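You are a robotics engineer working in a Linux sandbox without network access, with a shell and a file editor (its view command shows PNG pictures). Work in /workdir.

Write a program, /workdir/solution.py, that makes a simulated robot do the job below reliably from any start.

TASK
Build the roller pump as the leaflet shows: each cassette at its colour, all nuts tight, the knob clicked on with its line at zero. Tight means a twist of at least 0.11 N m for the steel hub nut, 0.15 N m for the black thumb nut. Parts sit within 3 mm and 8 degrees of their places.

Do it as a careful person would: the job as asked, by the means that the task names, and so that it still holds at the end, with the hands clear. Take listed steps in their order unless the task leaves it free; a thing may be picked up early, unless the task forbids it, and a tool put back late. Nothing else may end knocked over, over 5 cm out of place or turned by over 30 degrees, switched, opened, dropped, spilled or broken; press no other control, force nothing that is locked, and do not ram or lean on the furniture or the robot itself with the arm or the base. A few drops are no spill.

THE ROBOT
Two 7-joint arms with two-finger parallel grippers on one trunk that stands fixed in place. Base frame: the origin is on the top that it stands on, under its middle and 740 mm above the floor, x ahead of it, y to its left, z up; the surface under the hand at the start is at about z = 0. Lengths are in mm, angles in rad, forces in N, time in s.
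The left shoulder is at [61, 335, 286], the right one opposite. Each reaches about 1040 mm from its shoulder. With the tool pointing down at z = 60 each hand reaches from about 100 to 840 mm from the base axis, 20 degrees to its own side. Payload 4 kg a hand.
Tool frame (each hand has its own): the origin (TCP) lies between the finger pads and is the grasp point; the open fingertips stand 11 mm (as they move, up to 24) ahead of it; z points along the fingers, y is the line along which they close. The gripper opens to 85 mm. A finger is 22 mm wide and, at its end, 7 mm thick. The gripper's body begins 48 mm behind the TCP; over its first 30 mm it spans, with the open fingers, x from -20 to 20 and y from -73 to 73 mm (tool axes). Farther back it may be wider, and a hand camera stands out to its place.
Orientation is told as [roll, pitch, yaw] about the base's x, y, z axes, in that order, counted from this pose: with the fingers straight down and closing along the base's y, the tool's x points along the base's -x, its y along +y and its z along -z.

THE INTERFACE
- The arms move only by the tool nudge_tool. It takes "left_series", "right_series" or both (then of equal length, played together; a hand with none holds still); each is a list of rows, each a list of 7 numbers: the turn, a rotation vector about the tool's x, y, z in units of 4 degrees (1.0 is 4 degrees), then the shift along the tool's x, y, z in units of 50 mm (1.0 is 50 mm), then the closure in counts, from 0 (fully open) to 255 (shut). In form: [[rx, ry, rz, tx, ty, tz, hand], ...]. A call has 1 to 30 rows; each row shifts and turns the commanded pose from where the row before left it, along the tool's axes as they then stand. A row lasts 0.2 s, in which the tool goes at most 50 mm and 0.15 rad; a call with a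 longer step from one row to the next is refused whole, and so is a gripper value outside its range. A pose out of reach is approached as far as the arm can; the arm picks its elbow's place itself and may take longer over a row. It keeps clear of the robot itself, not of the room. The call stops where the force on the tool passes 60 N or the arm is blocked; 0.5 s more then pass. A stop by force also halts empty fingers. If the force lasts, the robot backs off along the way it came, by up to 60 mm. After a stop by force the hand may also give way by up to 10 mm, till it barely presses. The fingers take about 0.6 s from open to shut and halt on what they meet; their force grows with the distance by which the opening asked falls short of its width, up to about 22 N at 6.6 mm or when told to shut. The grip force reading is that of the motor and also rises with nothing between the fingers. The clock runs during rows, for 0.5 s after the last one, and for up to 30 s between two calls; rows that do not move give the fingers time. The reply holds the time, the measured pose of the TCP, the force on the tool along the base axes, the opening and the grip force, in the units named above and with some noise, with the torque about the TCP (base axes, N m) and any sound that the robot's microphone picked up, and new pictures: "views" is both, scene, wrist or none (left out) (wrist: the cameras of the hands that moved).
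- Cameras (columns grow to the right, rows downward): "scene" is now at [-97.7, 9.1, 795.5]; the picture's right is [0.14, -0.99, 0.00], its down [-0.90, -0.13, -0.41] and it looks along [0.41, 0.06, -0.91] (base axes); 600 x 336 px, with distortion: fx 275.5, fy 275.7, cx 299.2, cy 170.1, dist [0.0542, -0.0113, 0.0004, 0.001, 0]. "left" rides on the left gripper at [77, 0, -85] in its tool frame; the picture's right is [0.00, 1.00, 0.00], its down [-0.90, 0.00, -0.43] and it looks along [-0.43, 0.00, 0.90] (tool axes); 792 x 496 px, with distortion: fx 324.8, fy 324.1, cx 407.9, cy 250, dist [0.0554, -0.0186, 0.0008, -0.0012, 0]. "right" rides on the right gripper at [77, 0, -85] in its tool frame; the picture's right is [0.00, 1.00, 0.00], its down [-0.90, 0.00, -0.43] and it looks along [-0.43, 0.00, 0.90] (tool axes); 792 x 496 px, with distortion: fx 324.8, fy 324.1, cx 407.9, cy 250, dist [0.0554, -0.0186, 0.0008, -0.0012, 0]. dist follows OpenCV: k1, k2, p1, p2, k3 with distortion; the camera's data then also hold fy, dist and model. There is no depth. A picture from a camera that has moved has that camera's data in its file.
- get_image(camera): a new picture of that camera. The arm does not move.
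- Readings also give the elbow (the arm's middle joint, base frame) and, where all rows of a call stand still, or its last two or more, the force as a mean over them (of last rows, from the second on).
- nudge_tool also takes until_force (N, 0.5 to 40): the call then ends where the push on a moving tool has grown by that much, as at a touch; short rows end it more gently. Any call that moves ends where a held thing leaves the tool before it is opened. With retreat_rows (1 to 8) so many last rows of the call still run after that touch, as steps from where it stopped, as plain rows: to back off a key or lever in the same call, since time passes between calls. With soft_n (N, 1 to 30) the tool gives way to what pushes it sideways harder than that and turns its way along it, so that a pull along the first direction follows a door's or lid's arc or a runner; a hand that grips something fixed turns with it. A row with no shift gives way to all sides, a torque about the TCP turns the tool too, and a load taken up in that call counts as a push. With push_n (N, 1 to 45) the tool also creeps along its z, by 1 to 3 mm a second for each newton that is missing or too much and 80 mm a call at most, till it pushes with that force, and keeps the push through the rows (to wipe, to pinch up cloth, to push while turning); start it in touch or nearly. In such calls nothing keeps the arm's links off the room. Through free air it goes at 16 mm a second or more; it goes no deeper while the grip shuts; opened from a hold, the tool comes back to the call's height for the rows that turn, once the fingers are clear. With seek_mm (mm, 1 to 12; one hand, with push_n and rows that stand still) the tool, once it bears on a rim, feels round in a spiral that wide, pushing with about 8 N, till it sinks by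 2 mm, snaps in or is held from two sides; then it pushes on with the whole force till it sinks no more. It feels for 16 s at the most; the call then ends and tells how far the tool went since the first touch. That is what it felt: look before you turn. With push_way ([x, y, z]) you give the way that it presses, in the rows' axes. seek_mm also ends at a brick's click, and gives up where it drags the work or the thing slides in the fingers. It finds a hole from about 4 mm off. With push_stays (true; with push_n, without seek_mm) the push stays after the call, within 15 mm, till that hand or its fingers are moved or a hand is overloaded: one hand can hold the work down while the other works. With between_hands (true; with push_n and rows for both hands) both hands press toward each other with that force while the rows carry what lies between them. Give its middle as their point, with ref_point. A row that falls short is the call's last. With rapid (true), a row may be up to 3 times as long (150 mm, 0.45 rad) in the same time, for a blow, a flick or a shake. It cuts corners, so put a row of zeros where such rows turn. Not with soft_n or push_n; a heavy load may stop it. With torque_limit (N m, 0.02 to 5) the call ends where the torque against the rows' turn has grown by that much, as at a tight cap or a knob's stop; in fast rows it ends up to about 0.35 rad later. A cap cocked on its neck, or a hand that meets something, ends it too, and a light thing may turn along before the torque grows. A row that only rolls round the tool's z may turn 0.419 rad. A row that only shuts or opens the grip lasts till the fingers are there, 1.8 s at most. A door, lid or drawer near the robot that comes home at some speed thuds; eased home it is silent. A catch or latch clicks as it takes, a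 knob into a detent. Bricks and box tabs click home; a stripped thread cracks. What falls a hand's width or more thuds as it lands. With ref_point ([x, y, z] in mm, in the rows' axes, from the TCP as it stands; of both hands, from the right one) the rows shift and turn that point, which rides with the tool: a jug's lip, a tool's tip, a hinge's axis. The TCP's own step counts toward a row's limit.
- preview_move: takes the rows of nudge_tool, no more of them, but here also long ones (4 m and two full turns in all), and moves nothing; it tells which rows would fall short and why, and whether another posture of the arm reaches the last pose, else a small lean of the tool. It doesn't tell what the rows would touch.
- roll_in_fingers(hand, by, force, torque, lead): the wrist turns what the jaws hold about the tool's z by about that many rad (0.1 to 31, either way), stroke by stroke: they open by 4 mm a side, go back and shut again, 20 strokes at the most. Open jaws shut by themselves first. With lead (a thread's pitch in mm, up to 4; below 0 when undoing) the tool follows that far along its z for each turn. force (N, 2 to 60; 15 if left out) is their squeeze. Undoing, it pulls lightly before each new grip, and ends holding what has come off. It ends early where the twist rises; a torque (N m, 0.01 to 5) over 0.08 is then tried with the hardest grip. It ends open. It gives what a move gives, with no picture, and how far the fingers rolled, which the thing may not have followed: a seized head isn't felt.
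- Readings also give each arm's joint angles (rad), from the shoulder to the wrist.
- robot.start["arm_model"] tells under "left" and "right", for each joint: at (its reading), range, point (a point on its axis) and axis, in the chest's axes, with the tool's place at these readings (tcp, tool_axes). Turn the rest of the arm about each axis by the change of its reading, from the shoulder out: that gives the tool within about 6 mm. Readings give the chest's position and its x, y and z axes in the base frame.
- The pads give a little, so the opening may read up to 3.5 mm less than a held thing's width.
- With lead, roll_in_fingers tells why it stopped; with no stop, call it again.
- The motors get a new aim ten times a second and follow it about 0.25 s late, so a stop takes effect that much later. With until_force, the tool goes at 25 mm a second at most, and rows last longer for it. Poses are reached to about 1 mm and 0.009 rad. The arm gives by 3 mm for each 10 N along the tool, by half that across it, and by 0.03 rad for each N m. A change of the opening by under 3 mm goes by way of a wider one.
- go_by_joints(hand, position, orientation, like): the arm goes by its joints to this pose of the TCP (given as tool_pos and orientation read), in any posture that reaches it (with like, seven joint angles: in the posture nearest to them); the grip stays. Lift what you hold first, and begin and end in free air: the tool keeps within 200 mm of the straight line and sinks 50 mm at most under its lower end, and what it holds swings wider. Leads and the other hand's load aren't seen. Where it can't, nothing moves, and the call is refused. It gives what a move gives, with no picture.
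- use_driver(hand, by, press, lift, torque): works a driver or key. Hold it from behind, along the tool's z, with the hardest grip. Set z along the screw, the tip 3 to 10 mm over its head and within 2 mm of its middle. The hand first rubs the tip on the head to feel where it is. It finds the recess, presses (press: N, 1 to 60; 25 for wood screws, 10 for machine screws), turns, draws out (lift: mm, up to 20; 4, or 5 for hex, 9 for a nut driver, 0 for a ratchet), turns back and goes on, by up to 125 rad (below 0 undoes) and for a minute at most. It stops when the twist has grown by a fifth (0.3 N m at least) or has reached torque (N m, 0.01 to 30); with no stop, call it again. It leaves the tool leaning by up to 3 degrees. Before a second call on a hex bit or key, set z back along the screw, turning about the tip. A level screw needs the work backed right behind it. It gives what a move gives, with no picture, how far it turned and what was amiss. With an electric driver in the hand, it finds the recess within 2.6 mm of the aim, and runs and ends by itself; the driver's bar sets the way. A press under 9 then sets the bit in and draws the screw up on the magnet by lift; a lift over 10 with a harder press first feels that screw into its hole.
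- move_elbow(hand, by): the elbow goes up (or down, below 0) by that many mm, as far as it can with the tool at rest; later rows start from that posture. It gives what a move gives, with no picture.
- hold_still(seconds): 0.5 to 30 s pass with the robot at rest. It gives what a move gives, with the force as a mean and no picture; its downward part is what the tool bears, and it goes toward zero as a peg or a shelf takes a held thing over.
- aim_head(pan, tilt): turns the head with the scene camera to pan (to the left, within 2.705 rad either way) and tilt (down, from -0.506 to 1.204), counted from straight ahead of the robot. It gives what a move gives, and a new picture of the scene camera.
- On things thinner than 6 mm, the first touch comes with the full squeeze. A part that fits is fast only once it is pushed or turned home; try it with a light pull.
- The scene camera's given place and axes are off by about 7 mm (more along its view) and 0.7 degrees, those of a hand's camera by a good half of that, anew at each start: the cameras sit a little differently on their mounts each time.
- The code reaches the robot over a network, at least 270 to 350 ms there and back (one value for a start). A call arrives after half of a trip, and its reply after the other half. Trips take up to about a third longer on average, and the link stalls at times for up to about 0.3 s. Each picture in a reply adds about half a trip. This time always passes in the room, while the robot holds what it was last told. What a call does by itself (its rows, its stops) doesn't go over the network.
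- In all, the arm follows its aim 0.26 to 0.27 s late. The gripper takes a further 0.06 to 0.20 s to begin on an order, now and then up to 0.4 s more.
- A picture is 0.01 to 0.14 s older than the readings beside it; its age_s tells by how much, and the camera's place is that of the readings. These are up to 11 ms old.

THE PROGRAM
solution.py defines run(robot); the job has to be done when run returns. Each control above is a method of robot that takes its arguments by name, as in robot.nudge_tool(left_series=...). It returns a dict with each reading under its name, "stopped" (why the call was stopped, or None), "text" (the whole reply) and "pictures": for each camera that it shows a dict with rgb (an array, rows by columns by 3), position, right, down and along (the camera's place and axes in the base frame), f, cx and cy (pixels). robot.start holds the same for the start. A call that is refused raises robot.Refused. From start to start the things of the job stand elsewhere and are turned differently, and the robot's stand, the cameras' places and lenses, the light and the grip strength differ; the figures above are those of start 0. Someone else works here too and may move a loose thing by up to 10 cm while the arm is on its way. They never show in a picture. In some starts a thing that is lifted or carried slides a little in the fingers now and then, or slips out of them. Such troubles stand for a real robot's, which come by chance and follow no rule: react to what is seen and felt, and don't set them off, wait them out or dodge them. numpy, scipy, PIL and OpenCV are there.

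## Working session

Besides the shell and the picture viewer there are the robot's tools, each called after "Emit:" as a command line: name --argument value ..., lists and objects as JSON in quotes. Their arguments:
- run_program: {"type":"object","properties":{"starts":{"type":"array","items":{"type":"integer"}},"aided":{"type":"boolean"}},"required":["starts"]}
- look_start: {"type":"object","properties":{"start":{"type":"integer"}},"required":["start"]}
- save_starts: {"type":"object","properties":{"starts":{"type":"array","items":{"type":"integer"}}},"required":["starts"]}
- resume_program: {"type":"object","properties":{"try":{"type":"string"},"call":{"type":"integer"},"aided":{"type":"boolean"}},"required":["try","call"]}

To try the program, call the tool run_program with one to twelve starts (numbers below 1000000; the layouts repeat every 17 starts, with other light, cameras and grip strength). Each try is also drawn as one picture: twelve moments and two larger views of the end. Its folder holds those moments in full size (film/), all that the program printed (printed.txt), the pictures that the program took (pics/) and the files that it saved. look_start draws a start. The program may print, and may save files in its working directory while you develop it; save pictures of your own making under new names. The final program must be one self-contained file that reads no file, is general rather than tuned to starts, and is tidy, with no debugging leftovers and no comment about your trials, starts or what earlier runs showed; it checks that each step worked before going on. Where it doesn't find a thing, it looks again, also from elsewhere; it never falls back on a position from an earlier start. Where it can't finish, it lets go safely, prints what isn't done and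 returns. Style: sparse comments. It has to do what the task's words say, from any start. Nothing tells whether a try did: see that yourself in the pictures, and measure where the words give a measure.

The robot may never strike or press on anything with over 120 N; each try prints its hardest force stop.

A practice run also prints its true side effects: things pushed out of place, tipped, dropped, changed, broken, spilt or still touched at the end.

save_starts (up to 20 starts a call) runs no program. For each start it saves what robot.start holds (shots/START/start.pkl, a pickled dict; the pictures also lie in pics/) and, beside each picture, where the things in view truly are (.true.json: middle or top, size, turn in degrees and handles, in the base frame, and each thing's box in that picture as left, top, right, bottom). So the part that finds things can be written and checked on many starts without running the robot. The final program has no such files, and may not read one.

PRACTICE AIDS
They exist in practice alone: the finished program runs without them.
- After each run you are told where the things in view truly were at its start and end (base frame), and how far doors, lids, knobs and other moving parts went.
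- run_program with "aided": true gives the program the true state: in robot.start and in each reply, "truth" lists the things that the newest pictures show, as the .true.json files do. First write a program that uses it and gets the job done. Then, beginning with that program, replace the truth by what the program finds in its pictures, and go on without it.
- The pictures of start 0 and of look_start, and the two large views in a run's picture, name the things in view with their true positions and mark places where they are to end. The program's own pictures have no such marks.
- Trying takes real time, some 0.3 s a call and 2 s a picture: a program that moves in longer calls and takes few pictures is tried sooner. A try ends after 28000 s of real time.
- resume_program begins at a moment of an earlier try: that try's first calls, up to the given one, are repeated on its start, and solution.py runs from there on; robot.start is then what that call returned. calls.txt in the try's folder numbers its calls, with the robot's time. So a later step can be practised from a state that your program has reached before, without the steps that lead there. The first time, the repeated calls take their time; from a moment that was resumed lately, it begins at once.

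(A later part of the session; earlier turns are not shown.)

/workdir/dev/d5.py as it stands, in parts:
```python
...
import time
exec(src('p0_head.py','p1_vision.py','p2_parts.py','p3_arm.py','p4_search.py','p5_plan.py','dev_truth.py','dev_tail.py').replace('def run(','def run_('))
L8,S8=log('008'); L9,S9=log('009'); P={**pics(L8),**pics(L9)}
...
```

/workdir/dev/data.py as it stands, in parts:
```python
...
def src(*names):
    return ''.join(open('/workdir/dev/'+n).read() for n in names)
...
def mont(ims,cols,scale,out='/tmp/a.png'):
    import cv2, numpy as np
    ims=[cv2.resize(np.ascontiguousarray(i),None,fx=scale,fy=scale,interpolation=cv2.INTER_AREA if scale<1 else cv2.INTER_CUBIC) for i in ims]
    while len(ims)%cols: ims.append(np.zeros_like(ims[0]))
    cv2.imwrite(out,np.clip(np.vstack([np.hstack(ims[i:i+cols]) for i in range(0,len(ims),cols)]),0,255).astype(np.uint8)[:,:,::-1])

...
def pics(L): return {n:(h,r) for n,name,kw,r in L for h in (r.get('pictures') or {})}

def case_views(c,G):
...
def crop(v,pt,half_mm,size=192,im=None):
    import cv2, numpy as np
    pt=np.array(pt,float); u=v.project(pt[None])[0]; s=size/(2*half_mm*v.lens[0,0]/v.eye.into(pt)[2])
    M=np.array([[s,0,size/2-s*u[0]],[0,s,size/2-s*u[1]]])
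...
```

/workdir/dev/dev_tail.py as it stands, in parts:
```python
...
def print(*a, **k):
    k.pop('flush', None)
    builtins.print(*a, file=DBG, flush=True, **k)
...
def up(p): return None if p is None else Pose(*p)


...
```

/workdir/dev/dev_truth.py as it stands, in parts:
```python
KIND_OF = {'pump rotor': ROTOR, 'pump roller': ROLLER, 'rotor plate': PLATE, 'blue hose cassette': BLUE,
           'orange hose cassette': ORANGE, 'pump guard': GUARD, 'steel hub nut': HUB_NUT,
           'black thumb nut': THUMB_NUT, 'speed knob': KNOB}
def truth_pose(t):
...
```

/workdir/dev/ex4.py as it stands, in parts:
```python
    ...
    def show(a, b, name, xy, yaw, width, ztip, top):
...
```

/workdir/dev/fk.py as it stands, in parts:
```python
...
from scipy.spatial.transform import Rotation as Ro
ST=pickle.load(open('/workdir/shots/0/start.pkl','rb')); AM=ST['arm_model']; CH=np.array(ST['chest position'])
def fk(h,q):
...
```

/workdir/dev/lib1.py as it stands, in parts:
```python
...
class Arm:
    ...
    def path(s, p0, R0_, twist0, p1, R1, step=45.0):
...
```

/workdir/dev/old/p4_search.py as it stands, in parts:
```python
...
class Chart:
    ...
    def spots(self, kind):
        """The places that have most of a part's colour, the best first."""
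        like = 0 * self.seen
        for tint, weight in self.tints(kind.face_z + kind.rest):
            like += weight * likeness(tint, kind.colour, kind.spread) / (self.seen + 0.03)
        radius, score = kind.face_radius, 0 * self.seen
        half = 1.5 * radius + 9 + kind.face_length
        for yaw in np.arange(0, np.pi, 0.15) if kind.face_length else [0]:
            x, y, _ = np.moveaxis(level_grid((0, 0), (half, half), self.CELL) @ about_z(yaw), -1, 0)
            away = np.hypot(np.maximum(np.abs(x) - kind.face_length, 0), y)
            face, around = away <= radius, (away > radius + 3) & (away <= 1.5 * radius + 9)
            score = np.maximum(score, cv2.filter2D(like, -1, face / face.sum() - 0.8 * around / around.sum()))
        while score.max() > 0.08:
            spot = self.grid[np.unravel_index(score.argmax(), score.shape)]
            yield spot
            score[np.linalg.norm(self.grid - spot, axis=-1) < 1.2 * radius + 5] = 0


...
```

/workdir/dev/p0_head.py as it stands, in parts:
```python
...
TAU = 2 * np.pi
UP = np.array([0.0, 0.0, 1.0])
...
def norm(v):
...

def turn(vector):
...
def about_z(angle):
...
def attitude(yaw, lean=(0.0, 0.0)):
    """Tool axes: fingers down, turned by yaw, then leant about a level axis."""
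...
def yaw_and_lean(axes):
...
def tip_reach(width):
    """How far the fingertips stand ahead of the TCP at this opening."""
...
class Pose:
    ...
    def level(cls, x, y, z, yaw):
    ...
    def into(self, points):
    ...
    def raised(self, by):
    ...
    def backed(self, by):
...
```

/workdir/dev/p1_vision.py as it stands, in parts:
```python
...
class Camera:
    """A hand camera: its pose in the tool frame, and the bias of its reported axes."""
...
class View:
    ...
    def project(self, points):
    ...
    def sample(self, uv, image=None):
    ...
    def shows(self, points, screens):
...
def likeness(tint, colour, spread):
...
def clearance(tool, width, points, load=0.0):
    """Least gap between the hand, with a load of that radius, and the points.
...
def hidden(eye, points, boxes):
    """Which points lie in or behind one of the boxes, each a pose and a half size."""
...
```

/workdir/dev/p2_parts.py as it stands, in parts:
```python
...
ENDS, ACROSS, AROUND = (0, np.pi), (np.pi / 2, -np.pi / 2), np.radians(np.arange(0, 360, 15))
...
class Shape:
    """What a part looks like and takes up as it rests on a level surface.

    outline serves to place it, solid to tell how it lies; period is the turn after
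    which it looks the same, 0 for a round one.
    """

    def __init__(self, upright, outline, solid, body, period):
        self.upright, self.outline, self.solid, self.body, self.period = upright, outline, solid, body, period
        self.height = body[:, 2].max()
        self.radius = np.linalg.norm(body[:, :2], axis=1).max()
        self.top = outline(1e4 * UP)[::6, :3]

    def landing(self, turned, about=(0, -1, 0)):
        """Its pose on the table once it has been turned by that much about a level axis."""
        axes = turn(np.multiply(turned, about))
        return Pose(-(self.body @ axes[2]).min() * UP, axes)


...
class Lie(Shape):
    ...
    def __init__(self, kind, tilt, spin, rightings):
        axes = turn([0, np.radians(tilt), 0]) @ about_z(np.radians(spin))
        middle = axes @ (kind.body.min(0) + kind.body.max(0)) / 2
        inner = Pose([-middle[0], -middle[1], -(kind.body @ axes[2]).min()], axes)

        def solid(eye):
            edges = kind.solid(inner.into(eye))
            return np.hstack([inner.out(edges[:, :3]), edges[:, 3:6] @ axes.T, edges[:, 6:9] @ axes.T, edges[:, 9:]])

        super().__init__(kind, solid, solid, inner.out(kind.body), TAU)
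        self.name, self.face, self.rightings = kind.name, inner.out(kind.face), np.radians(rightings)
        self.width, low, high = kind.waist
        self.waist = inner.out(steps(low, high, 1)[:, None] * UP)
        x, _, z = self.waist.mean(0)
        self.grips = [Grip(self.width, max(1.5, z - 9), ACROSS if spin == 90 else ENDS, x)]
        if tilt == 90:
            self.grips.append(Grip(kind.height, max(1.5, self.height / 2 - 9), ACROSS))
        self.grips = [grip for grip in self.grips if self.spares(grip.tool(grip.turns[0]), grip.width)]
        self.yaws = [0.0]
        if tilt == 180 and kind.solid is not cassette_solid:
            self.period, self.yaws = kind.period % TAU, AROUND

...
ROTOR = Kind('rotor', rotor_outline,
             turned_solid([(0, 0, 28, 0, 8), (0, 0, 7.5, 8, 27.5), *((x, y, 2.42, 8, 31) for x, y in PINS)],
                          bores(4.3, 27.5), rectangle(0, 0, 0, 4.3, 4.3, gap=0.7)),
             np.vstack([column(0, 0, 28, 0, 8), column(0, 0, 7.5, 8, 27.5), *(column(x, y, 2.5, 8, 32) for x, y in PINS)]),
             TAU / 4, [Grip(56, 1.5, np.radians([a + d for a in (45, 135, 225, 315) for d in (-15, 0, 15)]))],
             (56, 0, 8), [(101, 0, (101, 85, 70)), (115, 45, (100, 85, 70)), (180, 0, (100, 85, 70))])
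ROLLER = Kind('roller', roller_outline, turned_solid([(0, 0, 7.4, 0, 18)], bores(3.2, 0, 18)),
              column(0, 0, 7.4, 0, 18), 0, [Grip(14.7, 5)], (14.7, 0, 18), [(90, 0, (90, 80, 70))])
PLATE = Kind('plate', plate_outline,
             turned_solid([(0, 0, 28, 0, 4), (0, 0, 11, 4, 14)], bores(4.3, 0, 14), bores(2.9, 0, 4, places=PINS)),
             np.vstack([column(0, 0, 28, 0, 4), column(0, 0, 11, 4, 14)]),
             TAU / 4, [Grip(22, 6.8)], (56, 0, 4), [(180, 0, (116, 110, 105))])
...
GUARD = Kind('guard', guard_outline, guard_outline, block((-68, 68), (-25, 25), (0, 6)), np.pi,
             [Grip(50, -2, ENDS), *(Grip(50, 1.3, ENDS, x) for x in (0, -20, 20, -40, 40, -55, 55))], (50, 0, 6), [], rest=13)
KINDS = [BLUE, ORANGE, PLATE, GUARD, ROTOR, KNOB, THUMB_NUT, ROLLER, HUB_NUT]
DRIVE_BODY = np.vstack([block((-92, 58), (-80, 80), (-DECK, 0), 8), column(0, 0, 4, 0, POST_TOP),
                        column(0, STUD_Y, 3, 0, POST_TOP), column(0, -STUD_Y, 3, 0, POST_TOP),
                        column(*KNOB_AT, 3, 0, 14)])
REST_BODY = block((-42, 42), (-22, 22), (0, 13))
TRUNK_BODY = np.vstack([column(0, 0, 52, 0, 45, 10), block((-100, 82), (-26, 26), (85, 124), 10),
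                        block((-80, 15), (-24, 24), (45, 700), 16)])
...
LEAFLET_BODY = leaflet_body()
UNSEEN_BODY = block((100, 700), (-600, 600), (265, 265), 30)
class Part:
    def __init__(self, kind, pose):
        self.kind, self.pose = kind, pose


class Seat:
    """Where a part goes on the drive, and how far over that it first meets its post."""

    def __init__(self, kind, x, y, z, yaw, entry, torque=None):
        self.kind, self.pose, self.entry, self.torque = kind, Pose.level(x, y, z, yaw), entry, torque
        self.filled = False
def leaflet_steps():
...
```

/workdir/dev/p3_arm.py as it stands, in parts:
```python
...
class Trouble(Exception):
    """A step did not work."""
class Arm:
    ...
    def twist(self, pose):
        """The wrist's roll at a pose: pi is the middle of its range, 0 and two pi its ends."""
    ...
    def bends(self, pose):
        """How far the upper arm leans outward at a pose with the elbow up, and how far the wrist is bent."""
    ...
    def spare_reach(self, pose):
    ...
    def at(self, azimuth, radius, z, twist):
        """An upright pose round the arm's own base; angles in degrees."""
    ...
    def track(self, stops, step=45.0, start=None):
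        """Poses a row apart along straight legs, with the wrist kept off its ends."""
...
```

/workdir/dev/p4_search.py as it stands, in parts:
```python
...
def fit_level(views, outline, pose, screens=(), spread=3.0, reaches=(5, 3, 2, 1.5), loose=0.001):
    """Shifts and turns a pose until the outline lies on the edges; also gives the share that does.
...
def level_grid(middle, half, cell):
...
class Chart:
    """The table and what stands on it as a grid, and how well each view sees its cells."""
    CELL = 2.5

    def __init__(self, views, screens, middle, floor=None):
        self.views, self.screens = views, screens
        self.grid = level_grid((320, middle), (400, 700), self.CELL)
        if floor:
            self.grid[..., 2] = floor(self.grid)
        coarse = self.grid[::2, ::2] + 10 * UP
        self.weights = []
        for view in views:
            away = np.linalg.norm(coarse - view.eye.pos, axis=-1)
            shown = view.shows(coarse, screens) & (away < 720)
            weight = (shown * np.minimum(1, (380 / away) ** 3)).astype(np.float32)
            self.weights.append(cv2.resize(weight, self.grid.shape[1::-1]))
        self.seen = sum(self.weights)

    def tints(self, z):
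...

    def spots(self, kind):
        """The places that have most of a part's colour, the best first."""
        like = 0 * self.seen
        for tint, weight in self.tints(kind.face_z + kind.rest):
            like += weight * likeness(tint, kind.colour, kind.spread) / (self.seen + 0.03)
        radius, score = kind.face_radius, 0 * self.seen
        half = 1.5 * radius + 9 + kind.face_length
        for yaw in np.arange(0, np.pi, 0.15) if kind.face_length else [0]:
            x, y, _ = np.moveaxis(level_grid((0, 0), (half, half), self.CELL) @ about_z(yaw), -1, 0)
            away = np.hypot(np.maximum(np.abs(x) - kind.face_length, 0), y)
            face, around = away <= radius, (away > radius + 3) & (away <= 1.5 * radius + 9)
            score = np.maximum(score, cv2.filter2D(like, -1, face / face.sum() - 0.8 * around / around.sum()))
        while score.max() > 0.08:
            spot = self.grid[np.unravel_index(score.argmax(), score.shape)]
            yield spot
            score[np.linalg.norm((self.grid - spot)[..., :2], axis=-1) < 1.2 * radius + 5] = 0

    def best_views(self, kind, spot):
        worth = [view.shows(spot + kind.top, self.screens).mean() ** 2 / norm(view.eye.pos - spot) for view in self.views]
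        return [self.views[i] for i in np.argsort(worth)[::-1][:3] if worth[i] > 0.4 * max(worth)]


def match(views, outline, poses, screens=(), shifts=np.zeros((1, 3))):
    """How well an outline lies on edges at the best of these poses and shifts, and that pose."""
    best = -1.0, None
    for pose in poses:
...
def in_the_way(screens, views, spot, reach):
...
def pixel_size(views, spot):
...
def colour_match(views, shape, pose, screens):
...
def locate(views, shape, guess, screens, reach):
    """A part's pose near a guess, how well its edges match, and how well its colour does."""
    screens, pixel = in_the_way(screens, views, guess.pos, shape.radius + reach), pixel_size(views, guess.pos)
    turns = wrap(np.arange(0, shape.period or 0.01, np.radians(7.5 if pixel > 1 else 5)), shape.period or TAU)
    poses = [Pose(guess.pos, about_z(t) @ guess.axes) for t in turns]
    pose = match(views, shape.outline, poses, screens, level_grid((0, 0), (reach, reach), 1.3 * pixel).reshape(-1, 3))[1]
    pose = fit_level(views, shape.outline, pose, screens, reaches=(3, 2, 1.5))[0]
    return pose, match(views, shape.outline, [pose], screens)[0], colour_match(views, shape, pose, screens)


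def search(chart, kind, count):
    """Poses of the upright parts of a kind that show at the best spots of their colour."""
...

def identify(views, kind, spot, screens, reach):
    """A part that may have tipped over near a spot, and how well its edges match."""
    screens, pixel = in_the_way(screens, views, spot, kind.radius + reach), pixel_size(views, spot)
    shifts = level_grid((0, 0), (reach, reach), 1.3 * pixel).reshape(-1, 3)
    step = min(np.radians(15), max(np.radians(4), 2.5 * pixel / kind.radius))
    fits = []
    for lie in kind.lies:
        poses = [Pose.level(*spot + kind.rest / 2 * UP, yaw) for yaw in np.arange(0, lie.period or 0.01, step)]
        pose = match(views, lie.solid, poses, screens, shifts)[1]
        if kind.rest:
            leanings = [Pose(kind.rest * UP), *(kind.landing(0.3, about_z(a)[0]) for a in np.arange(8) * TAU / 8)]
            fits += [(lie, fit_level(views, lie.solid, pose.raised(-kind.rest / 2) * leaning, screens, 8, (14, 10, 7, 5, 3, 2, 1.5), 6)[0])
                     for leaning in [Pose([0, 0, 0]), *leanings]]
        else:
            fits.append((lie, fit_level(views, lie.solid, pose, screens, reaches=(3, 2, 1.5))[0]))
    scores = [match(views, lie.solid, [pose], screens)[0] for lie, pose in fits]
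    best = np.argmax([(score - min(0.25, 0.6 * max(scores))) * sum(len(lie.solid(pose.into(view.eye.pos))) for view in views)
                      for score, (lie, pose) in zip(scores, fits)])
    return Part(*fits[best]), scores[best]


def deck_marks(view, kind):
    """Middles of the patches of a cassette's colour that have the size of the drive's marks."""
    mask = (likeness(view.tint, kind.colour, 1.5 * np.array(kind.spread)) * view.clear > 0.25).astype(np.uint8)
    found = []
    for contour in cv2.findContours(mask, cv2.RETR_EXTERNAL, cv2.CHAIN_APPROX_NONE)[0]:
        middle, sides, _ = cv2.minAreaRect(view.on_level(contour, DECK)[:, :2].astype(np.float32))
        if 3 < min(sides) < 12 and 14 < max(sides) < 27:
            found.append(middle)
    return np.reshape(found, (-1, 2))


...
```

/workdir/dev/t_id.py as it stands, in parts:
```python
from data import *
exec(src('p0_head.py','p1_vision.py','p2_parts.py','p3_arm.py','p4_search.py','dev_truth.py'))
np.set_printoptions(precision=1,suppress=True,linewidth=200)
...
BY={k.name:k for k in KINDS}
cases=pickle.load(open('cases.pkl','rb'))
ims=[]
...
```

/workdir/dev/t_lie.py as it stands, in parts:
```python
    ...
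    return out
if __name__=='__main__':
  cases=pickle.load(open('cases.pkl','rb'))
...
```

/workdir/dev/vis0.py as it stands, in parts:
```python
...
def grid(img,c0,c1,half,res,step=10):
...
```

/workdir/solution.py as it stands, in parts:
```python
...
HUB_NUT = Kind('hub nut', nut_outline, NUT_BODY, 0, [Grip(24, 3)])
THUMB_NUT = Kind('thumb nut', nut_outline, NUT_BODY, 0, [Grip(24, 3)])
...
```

```bash
cd /workdir/dev && python - <<'E'
s=open('p4_search.py').read()
s=s.replace('''    def __init__(self, views, screens, middle, floor=None):
        self.views, self.screens = views, screens
        self.grid = level_grid((320, middle), (400, 700), self.CELL)
        if floor:
            self.grid[..., 2] = floor(self.grid)
''','''    def __init__(self, views, screens, middle_y):
        self.views, self.screens = views, screens
        self.grid = level_grid((320, middle_y), (400, 700), self.CELL)
''').replace('"""The table and what stands on it as a grid, and','"""The table as a grid, and').replace('np.linalg.norm((self.grid - spot)[..., :2], axis=-1)','np.linalg.norm(self.grid - spot, axis=-1)')
s=s.replace('''    poses = [Pose(guess.pos, about_z(t) @ guess.axes) for t in turns]
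''','''    poses = [Pose(guess.pos, about_z(t) @ guess.axes) for t in turns if shape is shape.upright or abs(t) < 0.3]
''')
a=s.index('def identify'); b=s.index('def deck_marks')
s=s[:a]+'''def fit_leaning(views, kind, pose, screens):
    """Poses of a sheet that lies on the table, on its rest, or aslant between the two."""
    slants = [kind.landing(0.3, about_z(angle)[0]) for angle in AROUND[::3]]
    for start in [Pose([0, 0, 0]), Pose(kind.rest * UP), *slants]:
        found = fit_level(views, kind.solid, pose * start, screens, 8, (14, 10, 7, 5, 3, 2, 1.5), 6)[0]
        if found.axes[2, 2] > 0.997:
            found = Pose.level(*found.pos[:2], pose.pos[2] + kind.rest * (found.pos[2] - pose.pos[2] > kind.rest / 2), found.yaw)
        yield found


def identify(views, kind, spot, screens, reach):
    """The part, upright or tipped over, that fits best near a spot, and how well its edges match."""
    screens, pixel = in_the_way(screens, views, spot, kind.radius + reach), pixel_size(views, spot)
    shifts = level_grid((0, 0), (reach, reach), 1.3 * pixel).reshape(-1, 3)
    step = np.clip(2.5 * pixel / kind.radius, 0.07, 0.26)
    parts = []
    for lie in kind.lies:
        poses = [Pose.level(*spot, yaw).raised(kind.rest / 2) for yaw in np.arange(0, lie.period or 0.01, step)]
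        pose = match(views, lie.solid, poses, screens, shifts)[1].raised(-kind.rest / 2)
        fits = (fit_leaning(views, kind, pose, screens) if kind.rest
                else fit_level(views, lie.solid, pose, screens, reaches=(3, 2, 1.5))[:1])
        parts += [Part(lie, fit) for fit in fits]
    scores = np.array([match(views, part.kind.solid, [part.pose], screens)[0] for part in parts])
    sizes = [sum(len(part.kind.solid(part.pose.into(view.eye.pos))) for view in views) for part in parts]
    best = np.argmax((scores - min(0.25, 0.6 * scores.max())) * sizes)
    return parts[best], scores[best]


'''+s[b:]
open('p4_search.py','w').write(s)
E
cat > p5_plan.py <<'E'


# ---------------------------------------------------------------- planning

HOVER = 105.0
SPREAD = 13.0
RELEASE = 6.0
LEANS = np.radians([0, 12, -12, 24, -24, 36, -36, 48, -48])


class Grasp:
    """A way for a hand to take a part; tool is given in the part's frame."""

    def __init__(self, worth, arm, part, width, tool, landing=None):
        self.worth, self.arm, self.part, self.width, self.tool, self.landing = worth, arm, part, width, tool, landing

    @property
    def goal(self):
        return self.part.pose * self.tool


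def best_first(grasps):
    return sorted(grasps, key=lambda grasp: -grasp.worth)


class Bench:
    """What is where, and which poses and ways are free."""

    def __init__(self, arms):
        self.arms = arms
        self.steps = leaflet_steps()
        self.seats = sum(self.steps, [])
        self.loose = []
        self.drive = self.leaflet = self.rest = None
        self.rotor_turn = 0.0

    def other(self, arm):
        return self.arms[arm is self.arms[0]]

    def place_of(self, seat):
        turned = self.rotor_turn if seat.kind in (ROTOR, ROLLER, PLATE) else 0.0
        return self.drive * Pose.level(0, 0, 0, turned) * seat.pose

    def open_seats(self, kind):
        return [seat for seat in self.seats if seat.kind is kind and not seat.filled]

    def mounted(self):
        return [Part(seat.kind, self.place_of(seat)) for seat in self.seats if seat.filled]

    # What is where

    def missing(self):
        """The kinds of which a part is neither on the drive nor known to lie somewhere."""
        return [kind for kind in KINDS if len(self.open_seats(kind)) > sum(p.kind.upright is kind for p in self.loose)]

    def vacant(self, spot):
        points = np.vstack([*(part.points for part in self.loose), *(self.place_of(seat).pos for seat in self.seats)])
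        return np.linalg.norm(points[:, :2] - spot[:2], axis=1).min() > 6

    def add(self, part):
        self.loose.append(part)
        if part.kind is GUARD and not self.rest:
            self.rest = Pose.level(*part.pose.pos[:2], 0, part.pose.yaw)

    def chart(self, views):
        return Chart(views, self.screens(), self.drive.pos[1])

    def take_stock(self, views):
        """Adds the upright parts that the views show."""
        chart = self.chart(views)
        for kind in self.missing():
            for pose in search(chart, kind, 14):
                if self.vacant(pose.pos):
                    self.add(Part(kind, pose))
                if kind not in self.missing():
                    break

    def ledges(self):
        """Spots all over the deck and over the broad faces of what is mounted."""
        bodies = [(part.pose, part.kind.body) for part in self.mounted() if part.kind.radius > 20]
        for pose, body in [(self.drive, DRIVE_BODY), *bodies]:
            levels, counts = np.unique(-body[:, 2], return_counts=True)
            for x, y in 26 * np.unique(np.round(0.9 * body[:, :2] / 26), axis=0):
                yield pose.out([x, y, -levels[counts.argmax()]])

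    def suspects(self, views, on_drive=False):
        """Missing parts that the views may show, as (match, part), the likeliest first."""
        chart, found = self.chart(views), []
        for kind in self.missing():
            for spot in self.ledges() if on_drive else islice(filter(self.vacant, chart.spots(kind)), 4):
                near = chart.best_views(kind, spot)
                if near:
                    part, edges = identify(near, kind, spot, chart.screens, 13 if on_drive else 0.5 * kind.face_radius + 5)
                    colour = colour_match(near, part.kind, part.pose, chart.screens)
                    if self.vacant(part.pose.pos):
                        found.append((edges * min(1, 0.5 + 5 * colour), part))
        return sorted(found, key=lambda suspect: -suspect[0])

    def obstacles(self, arm, without=None):
        """Points on everything that this arm must keep off, but for one part."""
        points = [TRUNK_BODY, arm.column, self.other(arm).column, self.other(arm).parked_links]
        fixed = [(self.drive, DRIVE_BODY), (self.rest, REST_BODY),
                 (self.leaflet, LEAFLET_BODY) if self.leaflet else (Pose([0, 0, 0]), UNSEEN_BODY)]
        points += [pose.out(body) for pose, body in fixed if pose]
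        return np.vstack(points + [part.points for part in self.loose + self.mounted() if part is not without])

    def screens(self):
        """Boxes round the big things that can hide a part."""
        boxes = [(Pose([0, 0, 22]), [50, 50, 24]), (Pose([-10, 0, 105]), [92, 26, 20]),
                 (Pose([-35, 0, 370]), [40, 24, 330])]
        boxes += [(Pose.level(*arm.shoulder[:2], 170, yaw), [47, 28, 175])
                  for arm in self.arms for yaw in (0, TAU / 6, TAU / 3)]
        if self.drive:
            boxes.append((self.drive * Pose([-17, 0, -30]), [76, 81, 31]))
        if self.leaflet:
            boxes += [(self.leaflet * Pose([80, 0, 131], turn([0, np.pi / 6, 0])), [6, 213, 158]),
                      (self.leaflet * Pose([98, 0, 10]), [100, 213, 14])]
        return boxes

    def mounted_screens(self):
        boxes = [(part.pose, part.kind.body[np.abs(part.kind.body[:, 1]) <= 28])
                 for part in self.mounted() if part.kind is not GUARD]
        return [(pose * Pose((body.min(0) + body.max(0)) / 2), np.ptp(body, axis=0) / 2) for pose, body in boxes]

    # Where a hand can go

    def blind(self, arm, part, tool):
        """The share of the part's top that the camera cannot see from this pose."""
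        eye = (tool * arm.camera.mount).pos
        return hidden(eye, part.pose.out(part.kind.top), self.screens()).mean()

    def viewpoints(self, part, first):
        """Poses for a near look at a part, each from another side, as (arm, pose)."""
        found = []
        for arm in self.arms:
            points = self.obstacles(arm)
            for yaw, lean, back in product(AROUND[::2], (0, 0.35, -0.35, 0.7), (95, 190)):
                tool = Pose(part.pose.pos, attitude(yaw) @ turn([0, lean, 0])).backed(back + part.kind.height)
                roll = abs(arm.twist(tool) - np.pi)
                if arm.spare_reach(tool) > 10 and roll < 2.4 and clearance(tool, 85, points) > 25:
                    cost = (30 * self.blind(arm, part, tool) + 6 * abs(lean) + back / 25 + 0.7 * roll
                            + 4 * (arm is not first) + 5 * (arm.bends(tool)[0] < 0.03))
                    found.append((cost, arm, tool))
        sides = []
        for _, arm, tool in sorted(found, key=lambda option: option[0]):
            side = (tool * arm.camera.mount).pos - part.pose.pos
            if all(side @ other < 0.87 * norm(side) for other in sides):
                sides.append(side / norm(side))
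                yield arm, tool

    def room(self, arm, tool, width, spread, points):
        """How well the hand fits at a pose and on its way there; below 0 it does not."""
        roll = abs(arm.twist(tool) - np.pi)
        margins = [min(arm.spare_reach(tool), arm.spare_reach(tool.backed(HOVER))) / 2, (np.pi - 0.5 - roll) * 25]
        points = points[np.linalg.norm(points[:, :2] - tool.pos[:2], axis=1) < 420]
        for back, opening in ((0, width + spread), (0, width), (45, width + spread), (HOVER, width + spread)):
            if min(margins) < 0:
                break
            margins.append(clearance(tool.backed(back), opening, points) - 2)
        return min(*margins, 15) - 0.2 * roll * (min(margins) > 1)

    def feasible(self, part, ways):
        """Those of the ways (worth, width, tool, landing) that a hand has room for, as grasps."""
        grasps = []
        for arm in self.arms:
            points = self.obstacles(arm, part)
            for worth, width, tool, landing in ways:
                goal = part.pose * tool
                room = self.room(arm, goal, width, SPREAD, points)
                if room >= 0:
                    blind = sum(self.blind(arm, part, goal.backed(back)) for back in (20, HOVER))
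                    worth += min(room, 10) + 0.1 * room - 4 * blind - norm(goal.pos - arm.shoulder) / 150
                    grasps.append(Grasp(worth, arm, part, width, tool, landing))
        return best_first(grasps)

    def best_turn(self, arm, seat, width, tool):
        """The room at a seat, and the part's turn there that gives the most."""
        points, place = self.obstacles(arm), self.place_of(seat)
        turns = np.arange(0, TAU - 0.01, seat.kind.period or TAU / 24)
        if not seat.kind.period:
            turns = turns - yaw_and_lean(tool.axes)[0]
        rooms = [self.room(arm, place * Pose.level(0, 0, 0, t) * tool, width, RELEASE, points) for t in turns]
        return max(rooms), turns[np.argmax(rooms)]

    def mountings(self, part):
        """Grasps with which an upright part can also be put on its seat."""
        kind, seat = part.kind, self.open_seats(part.kind)[0]
        ways = [(-3 * rank, grip.width, grip.tool(turned), None)
                for rank, grip in enumerate(kind.grips[:2 if kind is GUARD else 1]) for turned in grip.turns]
        grasps, rooms = [], {}
        for grasp in self.feasible(part, ways):
            key = grasp.arm, round(yaw_and_lean(grasp.tool.axes)[0] % kind.period, 2) if kind.period else 0
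            if key not in rooms:
                rooms[key] = self.best_turn(grasp.arm, seat, grasp.width, grasp.tool)[0]
            if rooms[key] >= 0:
                grasp.worth += min(rooms[key], 6)
                grasps.append(grasp)
        return best_first(grasps)

    def rightings(self, part):
        """Grasps with which a tipped part can be set down turned."""
        lie = part.kind
        return self.feasible(part, [(worth, lie.width, Pose.level(0, 0, 0, yaw) * tool, lie.landing(by, -about_z(yaw)[:, 1]))
                                    for yaw in lie.yaws[::2] for worth, tool, by in lie.righting_grasps])

    def movings(self, part):
        """Any grasps, also with a leaning hand, with which a part can be taken elsewhere."""
        return self.feasible(part, [(-6 * abs(lean) - 3 * bool(rank), grip.width, grip.tool(turned + yaw, lean), None)
                                    for rank, grip in enumerate(part.kind.grips)
                                    for yaw, turned, lean in product(part.kind.yaws[:12:2], grip.turns, LEANS)])

    def handy(self, part, pose):
        """Whether a part could be taken further from this pose."""
        pose, part.pose = part.pose, pose
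        grasps = self.mountings(part) if part.kind in KINDS else self.rightings(part)
        part.pose = pose
        return bool(grasps)

    def free_places(self, grasp):
        """Poses in which a part held so can be set down, the nearest first."""
        part, landing = grasp.part, grasp.landing or Pose([0, 0, 0])
        tips = (landing * grasp.tool).out([[x, 0, tip_reach(grasp.width)] for x in (-11, 11)])
        landing = landing.raised(max(0.0, 1.3 - tips[:, 2].min()))
        points = self.obstacles(grasp.arm, part)
        low = points[points[:, 2] < 200, :2]
        spots = [np.array([x, y + self.drive.pos[1]]) for x in range(150, 560, 25) for y in range(-500, 501, 25)]
        for spot in sorted(spots, key=lambda s: norm(s - part.pose.pos[:2])):
            if (275 < min(norm(spot - arm.shoulder[:2]) for arm in self.arms) < 600
                    and np.linalg.norm(low - spot, axis=1).min() > part.kind.radius + 45):
                for turned in np.radians([0, 30, -30, 60, -60, 90, -90, 135, -135, 180]):
                    pose = Pose.level(*spot, 0, part.pose.yaw + turned) * landing
                    if self.room(grasp.arm, pose * grasp.tool, grasp.width, SPREAD, points) > 7:
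                        yield pose

    def route(self, arm, goal):
        """Stops of a free way to goal, if possible one on which the upper arm never leans back."""
        points, start = self.obstacles(arm), arm.pose
        load = arm.load.kind.radius if arm.load else 0.0
        need = min(22, *(clearance(pose, arm.width, points, load) - 3 for pose in (start, goal)))
        least_lean = min(0.03, *(arm.bends(pose)[0] - 0.02 for pose in (start, goal)))

        def lifted(pose, z):
            return pose.raised(max(0.0, z - pose.pos[2]))

        ways = [[goal]] + [[lifted(start, z), lifted(goal, z), goal] for z in (195, 260, 350)]
        for z, azimuth, radius in product((195, 350), range(-100, 101, 25), (270, 350, 430)):
            via = arm.at(azimuth, radius, z, np.degrees(arm.twist(start) + arm.twist(goal)) / 2)
            ways.append([lifted(start, z), via, lifted(goal, z), goal])
        best = -np.inf, None
        for way in sorted(ways, key=lambda w: sum(norm(a.pos - b.pos) for a, b in zip([start] + w, w))):
            way = [b for a, b in zip([start] + way, way) if norm(a.pos - b.pos) > 1 or b is goal]
            poses = arm.track(way, step=30)
            margin = min(0.0, *(arm.bends(pose)[0] - least_lean for pose in poses))
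            for pose in poses:
                if margin <= best[0]:
                    break
                margin = min(margin, clearance(pose, arm.width, points, load) - need, arm.spare_reach(pose) + 6)
            if margin == 0:
                return way
            if margin > best[0]:
                best = margin, way
        if best[0] < min(-1, 4 - need):
            raise Trouble(f'no free way for the {arm.name} hand')
        return best[1]
E
python - <<'E'
s=open('/workdir/dev/p2_parts.py').read()
s=s.replace('''        self.kind, self.pose = kind, pose


class Seat''','''        self.kind, self.pose = kind, pose

    @property
    def points(self):
        return self.pose.out(self.kind.body)


class Seat''')
s=s.replace('''    after which it looks the same, 0 for a round one.
    """
''','XX') if False else s
s=s.replace('''    which it looks the same, 0 for a round one.
    """

''','''    which it looks the same, 0 for a round one.
    """
    yaws = [0.0]

''').replace('''        self.yaws = [0.0]
        if tilt == 180''','''        if tilt == 180''')
open('/workdir/dev/p2_parts.py','w').write(s)
E
cat > t_sus.py <<'E'
from data import *
exec(src('p0_head.py','p1_vision.py','p2_parts.py','p3_arm.py','p4_search.py','p5_plan.py','dev_truth.py'))
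np.set_printoptions(precision=1,suppress=True,linewidth=200)
def dbg(*a): pass
import time, multiprocessing as mp
cv2.setNumThreads(1)
BY={k.name:k for k in KINDS}
cases=pickle.load(open('cases.pkl','rb'))
class R: start=pickle.load(open('/workdir/shots/0/start.pkl','rb'))
def bench_of(c):
    b=Bench([Arm(R,'left'),Arm(R,'right')]); s=c['snap']; up=lambda p:Pose(*p)
    b.drive,b.leaflet,b.rest=up(s['drive']),up(s['leaflet']),up(s['rest'])
    for h,r in c['views'][:1]:
        for t in r['truth']:
            if t['name'] in KIND_OF and norm(np.subtract(t['centre'],c['truth']['centre']))>3: b.loose.append(Part(KIND_OF[t['name']],truth_pose(t)))
    b.missing=lambda:[BY[c['kind']]]
    return b
def one(i):
    c=cases[i]; t=c['truth']; vs=case_views(c,globals()); b=bench_of(c); t0=time.time()
    deck=t['centre'][2]>55
    out=b.suspects(vs[1:] if deck and len(vs)>1 else vs[:1],deck)
    d=[norm(p.pose.pos[:2]-t['centre'][:2])<(22 if 'cass' in c['kind'] else 9) for e,p in out]
    true=max([e for (e,p),k in zip(out,d) if k],default=-1); false=max([e for (e,p),k in zip(out,d) if not k],default=0)
    shown=vs[0].shows(np.array([t['centre']],float),b.screens())[0]
    return i,c['kind'],t['tilt'],deck,shown,round(norm(vs[0].eye.pos-t['centre'])),round(true,2),round(false,2),round(time.time()-t0,1)
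if __name__=='__main__':
    import os; print(os.cpu_count())
    with mp.Pool(4) as P: res=P.map(one,range(len(cases)))
    for k in BY:
        rs=[r for r in res if r[1]==k]
        print(k,'| true',' '.join('%s%.2f%s'%('D' if r[3] else '',r[6],'' if r[4] else 'h')+('(%d)'%r[2] if r[2]>3 else '') for r in sorted(rs,key=lambda r:r[6])),'| false',sorted(float(r[7]) for r in rs)[-4:],'cpu',max(r[8] for r in rs))
    print([r for r in res if r[6]<0.2 and r[4]])
E
time python t_sus.py
```

```text
2
blue cassette | true 0.50(90) 0.60 0.63 0.63 0.67(174) 0.67 0.70 0.72(180) | false [0.18, 0.23, 0.27, 0.28] cpu 17.8
orange cassette | true 0.74 | false [0.2] cpu 17.3
plate | true 0.67(180) D0.69 D0.73 D0.73 0.74(180) 0.74 0.74 0.74 0.74(180) 0.75 0.75 D0.75 0.75 0.76(180) 0.77 0.77 0.77 0.77 0.78 0.78 | false [0.11, 0.13, 0.13, 0.14] cpu 143.9
guard | true 0.51(22) 0.52(14) 0.53 0.57 0.57 0.59 0.60(20) 0.61(16) 0.65 | false [0.32, 0.32, 0.34, 0.39] cpu 18.6
rotor | true -1.00(116) 0.39(101) 0.44 0.44 0.45 0.46 0.46 0.47 0.47 0.47 0.48 0.48 0.48 0.49 0.49 0.51 0.52 0.55 | false [0.16, 0.2, 0.23, 0.36] cpu 20.0
knob | true 0.38(90) 0.44(90) 0.46(90) 0.51(90) D0.56 0.60 0.62 0.62 0.63(90) 0.64 0.65 0.65 0.66 0.66 0.66 0.67 0.67 0.67 0.67 0.67 0.68 0.69(180) 0.69 0.70 0.70 0.71 0.74(180) | false [0.0, 0.0, 0.0, 0.2] cpu 60.6
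thumb nut | true -1.00(42) 0.39(180) 0.46(90) 0.59(90) 0.62(180) 0.67(180) 0.68(180) 0.69(180) 0.69(180) 0.70 0.70(180) 0.71(180) 0.71 0.71(180) 0.73 0.74(180) 0.74 0.74(42) 0.75 0.75 0.77 | false [0.52, 0.58, 0.63, 0.63] cpu 4.0
roller | true -1.00h 0.52 0.52 0.54(90) 0.54 0.56(90) 0.58(90) 0.59 0.60 0.62 0.66 | false [0.17, 0.22, 0.31, 0.39] cpu 2.7
hub nut | true -1.00(180) -1.00(180) 0.19(90) D0.35(90) 0.39(180) 0.46 0.49(180) 0.49(180) 0.52 0.56(180) 0.56 0.56(180) D0.58 0.60(180) 0.61(168) 0.67 0.67 | false [0.32, 0.36, 0.37, 0.43] cpu 125.7
[(24, 'thumb nut', 42, False, np.True_, 354, -1, np.float64(0.52), 3.5), (28, 'hub nut', 180, False, np.True_, 341, -1, np.float64(0.37), 3.2), (74, 'rotor', 116, False, np.True_, 331, -1, np.float64(0.08), 8.6), (76, 'hub nut', 180, False, np.True_, 394, -1, np.float64(0.43), 3.3), (82, 'hub nut', 90, False, np.True_, 388, np.float64(0.19), np.float64(0.19), 3.5)]
real	8m12.213s
user	12m38.640s
sys	0m5.675s
```

```bash
cd /workdir/dev && cat > /tmp/t.py <<'E'
import sys; sys.path.insert(0,'/workdir/dev')
from t_sus import *
ims=[]
for i in (24,28,74,76,82):
    c=cases[i]; t=c['truth']; vs=case_views(c,globals()); b=bench_of(c); k=BY[c['kind']]
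    ch=b.chart(vs[:1])
    print(i,k.name,t['centre'],[ (s[:2]-t['centre'][:2]).round() for s in islice(filter(b.vacant,ch.spots(k)),8)])
    print('   ',[(round(e,2),p.pose.pos[:2]-t['centre'][:2]) for e,p in b.suspects(vs[:1])])
    ims+= [crop(vs[0],t['centre'],50,256)[0], crop(vs[-1],t['centre'],50,256)[0]]
mont([ims[j] for j in (0,2,4,6,8,1,3,5,7,9)],5,1)
E
python /tmp/t.py
```

```text
24 thumb nut [375.0, -286.0, 10.0] [array([-282.,   -4.]), array([-455.,   13.]), array([-45.,  21.]), array([-152., -214.]), array([-418., -177.]), array([-455., -227.]), array([-450.,   31.]), array([-425., -144.])]
    [(np.float64(0.52), array([-54.1,  15.8])), (np.float64(0.48), array([-164.3, -226.1])), (np.float64(0.21), array([-468.6,   29.3])), (np.float64(0.16), array([-277.8,  -12.3]))]
28 hub nut [449.0, -58.0, 7.0] [array([-506., -282.]), array([-506.,  256.]), array([-506.,  -62.]), array([-506.,  121.]), array([-2.,  3.]), array([-506.,  -99.]), array([-506., -142.]), array([-506., -169.])]
    [(np.float64(0.37), array([-504.7, -293.1])), (np.float64(0.19), array([-520.3,  263.5])), (np.float64(0.14), array([-515.6,  132.5])), (np.float64(0.03), array([-521.2,  -64.8]))]
74 rotor [376.0, 4.0, 22.0] [array([-456., -154.]), array([-456., -189.]), array([-238.,  496.]), array([194., 496.]), array([-456.,  181.]), array([149., 496.]), array([-456.,  276.]), array([-456.,  226.])]
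    [(np.float64(0.08), array([-456.7, -197.2])), (np.float64(0.06), array([-221.6,  513.4])), (np.float64(0.05), array([-456.6, -167.7])), (np.float64(0.03), array([183.6, 506.4]))]
76 hub nut [386.0, 64.0, 7.0] [array([-444., -274.]), array([-444.,   51.]), array([-441.,  126.]), array([  56., -221.]), array([-444., -314.]), array([ 2., -1.]), array([-466., -316.]), array([-444., -294.])]
    [(np.float64(0.43), array([  66.7, -210. ])), (np.float64(0.2), array([-454.5,   57. ])), (np.float64(0.13), array([-452.1,  115. ])), (np.float64(0.03), array([-457.5, -271.2]))]
82 hub nut [202.0, 63.0, 12.0] [array([ 0., -0.]), array([ -62., -435.]), array([ 146., -215.]), array([ 146., -248.]), array([ 146., -158.]), array([ 146., -185.]), array([ 146., -273.]), array([-282., -428.])]
    [(np.float64(0.19), array([ -65.3, -446.3])), (np.float64(0.19), array([ 0.2, -0.7])), (np.float64(0.04), array([ 135. , -241.8])), (np.float64(0.0), array([ 133.8, -203.6]))]
```

View /tmp/a.png

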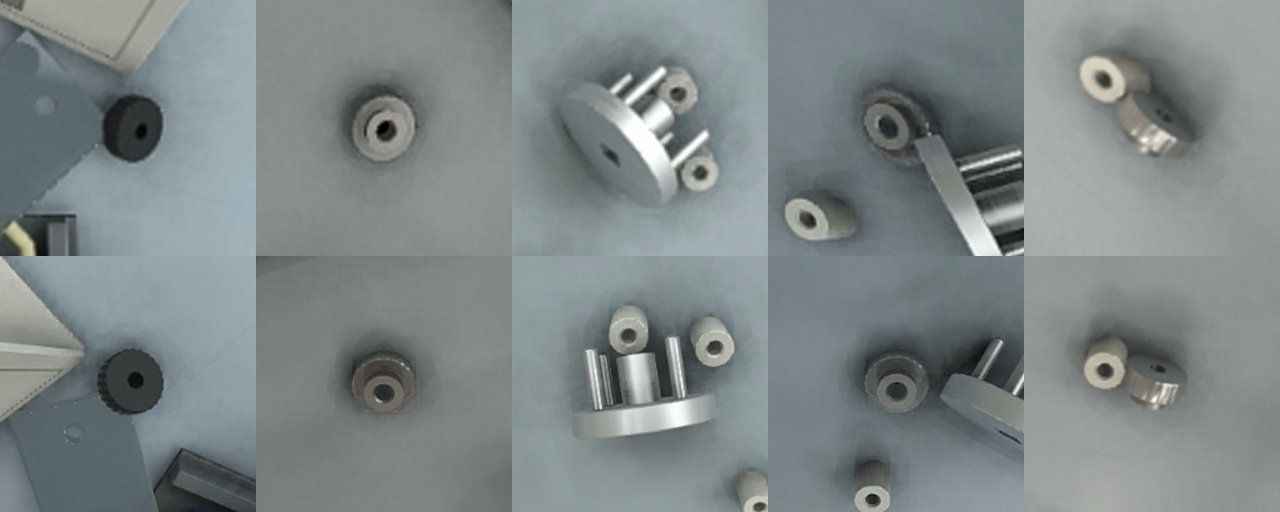

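```bash
cd /workdir/dev && cat > /tmp/t.py <<'E'
import sys; sys.path.insert(0,'/workdir/dev')
from t_sus import *
import json
P=[]
for n in range(17):
    T=[]
    for f in glob.glob('/workdir/shots/%d/pics/*.true.json'%n)+glob.glob('/workdir/shots/%d/*.true.json'%n):
        j=json.load(open(f)); T+= j if isinstance(j,list) else j.get('things',[])
    d=[t for t in T if t['name']=='pump drive'][0]
    P+=[(t['centre'][0],t['centre'][1]-d['centre'][1],t['centre'][1]) for t in T if t['name'] in KIND_OF]
P=np.array(P); print(P.min(0),P.max(0))
L,S=log('010_start104'); s=S[0][1]
cams={}
for h,(e,bi,_) in zip(('left','right'),s['cams']):
    cam=Camera(); cam.mount=Pose(*e); cam.biases=list(bi)*8; cam.bias=turn(np.mean(bi,0)); cams[h]=cam
V=[View(r,h,cams[h]) for n,(h,r) in pics(L).items()][:7]
g=level_grid((320,s['drive'][0][1]),(600,1000),4); acc=0; W=0
for v in V:
    w=v.shows(g,[])*np.minimum(1,(380/np.linalg.norm(g-v.eye.pos,axis=-1))**3); acc=acc+v.sample(v.project(g))*w[...,None]; W=W+w
mont([(acc/(W[...,None]+1e-6))[::-1,::-1]],1,2.4); print(s['drive'][0])
E
python /tmp/t.py
```

```text
[ -10. -412. -581.] [568. 448. 426.]
[ 339.9 -200.1   60.2]
```

View /tmp/a.png

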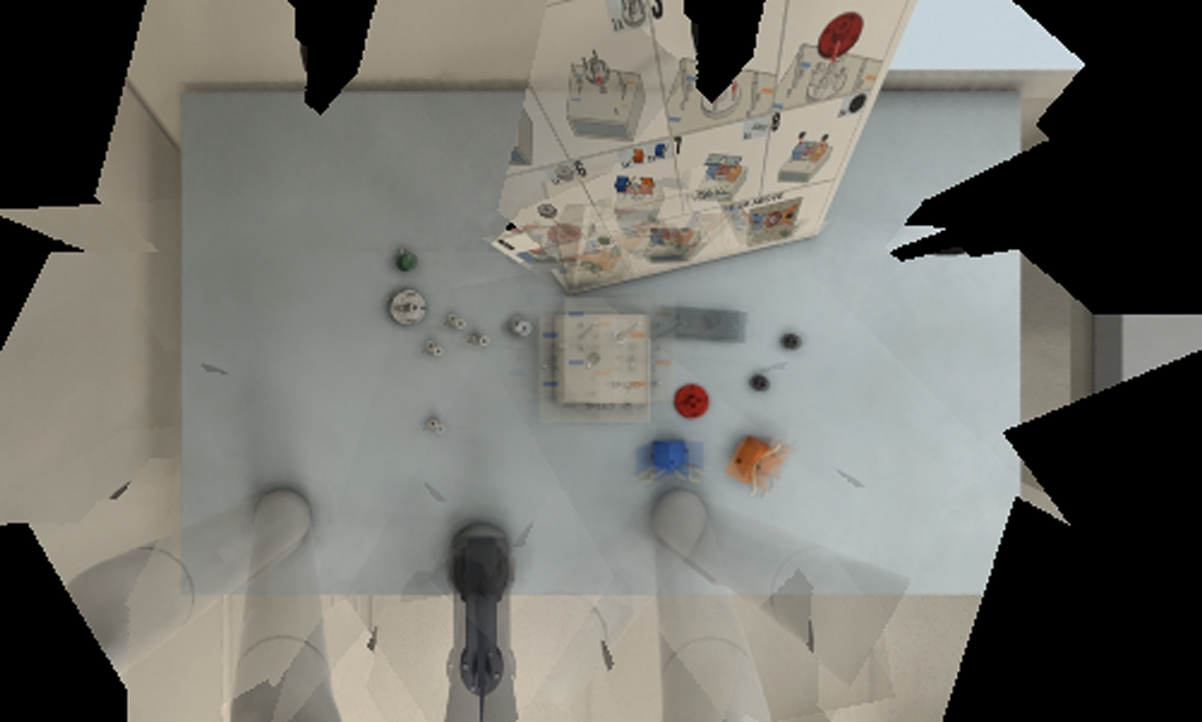

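```bash
cd /workdir/dev && python - <<'E'
s=open('p4_search.py').read()
s=s.replace("level_grid((320, middle_y), (400, 700), self.CELL)","level_grid((340, middle_y), (375, 660), self.CELL)")
a=s.index('    def spots(self, kind):'); b=s.index('    def best_views')
s=s[:a]+'''    def spots(self, kind):
        """The places that have most of a part's colour, the best first."""
        likes = (weight * likeness(tint, kind.colour, kind.spread) for tint, weight in self.tints(kind.face_z + kind.rest))
        return self.peaks(sum(likes, 0 * self.seen), kind.face_radius, kind.face_length)

    def busy_spots(self, kind):
        """The places that have most edges within a part's size, the best first."""
        edges = (weight * view.sample(view.project(self.grid + kind.height / 2 * UP), np.linalg.norm(view.ridges, axis=-1))
                 for view, weight in zip(self.views, self.weights))
        return self.peaks(sum(edges), kind.face_radius + 2, kind.face_length)

    def peaks(self, weighted, radius, length):
        mean, score = weighted / (self.seen + 0.03), 0 * self.seen
        half = 1.5 * radius + 9 + length
        for yaw in np.arange(0, np.pi, 0.15) if length else [0]:
            x, y, _ = np.moveaxis(level_grid((0, 0), (half, half), self.CELL) @ about_z(yaw), -1, 0)
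            away = np.hypot(np.maximum(np.abs(x) - length, 0), y)
            face, around = away <= radius, (away > radius + 3) & (away <= 1.5 * radius + 9)
            score = np.maximum(score, cv2.filter2D(mean, -1, face / face.sum() - 0.8 * around / around.sum()))
        while score.max() > 0.08:
            spot = self.grid[np.unravel_index(score.argmax(), score.shape)]
            yield spot
            score[np.linalg.norm(self.grid - spot, axis=-1) < 1.2 * radius + 5] = 0

'''+s[b:]
open('p4_search.py','w').write(s)
E
cat > /tmp/t.py <<'E'
import sys; sys.path.insert(0,'/workdir/dev')
from t_sus import *
res={}
for i,c in enumerate(cases):
    t=c['truth']
    if t['centre'][2]>55: continue
    k=BY[c['kind']]
    if k not in (ROTOR,HUB_NUT,ROLLER,THUMB_NUT): continue
    vs=case_views({**c,'views':c['views'][:1]},globals()); b=bench_of(c); ch=b.chart(vs)
    r=[]
    for f in (ch.spots,ch.busy_spots):
        d=[norm(s[:2]-t['centre'][:2]) for s in islice(filter(b.vacant,f(k)),12)]
        r.append(next((j for j,x in enumerate(d) if x<0.5*k.face_radius+5),-1))
    res.setdefault(k.name,[]).append('%d/%d'%tuple(r)+('(%d)'%t['tilt'] if t['tilt']>3 else ''))
for k,v in res.items(): print(k,' '.join(v))
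E
time python /tmp/t.py
```

```text
hub nut 0/-1 0/1(180) 0/-1 2/0(180) 0/0(180) 0/-1(180) 0/-1(180) 0/-1 0/0(168) 0/-1 1/1(180) 0/9(90) 0/0(180) 0/7 0/-1(180)
thumb nut 0/0(180) 0/2 -1/-1(42) 0/0 0/0(180) 0/0(180) 0/0(90) 0/0(180) 0/-1 0/4 0/1 0/0(90) 0/0(180) 1/0(42) 0/0(180) 0/1(180) 0/0(180) 0/5 0/3 0/0(180) 2/0(180)
rotor 0/0 0/0 0/3 0/1 0/2 0/0 0/0 0/2 0/1 0/2 0/0(116) 0/0 0/0 0/0(101) 0/1 0/1 0/1 0/1
roller 0/0 0/-1(90) 0/1 0/1(90) 2/-1 0/0 0/0 0/-1(90) 3/8 0/0 0/-1
real	0m37.993s
user	0m37.411s
sys	0m0.637s
```

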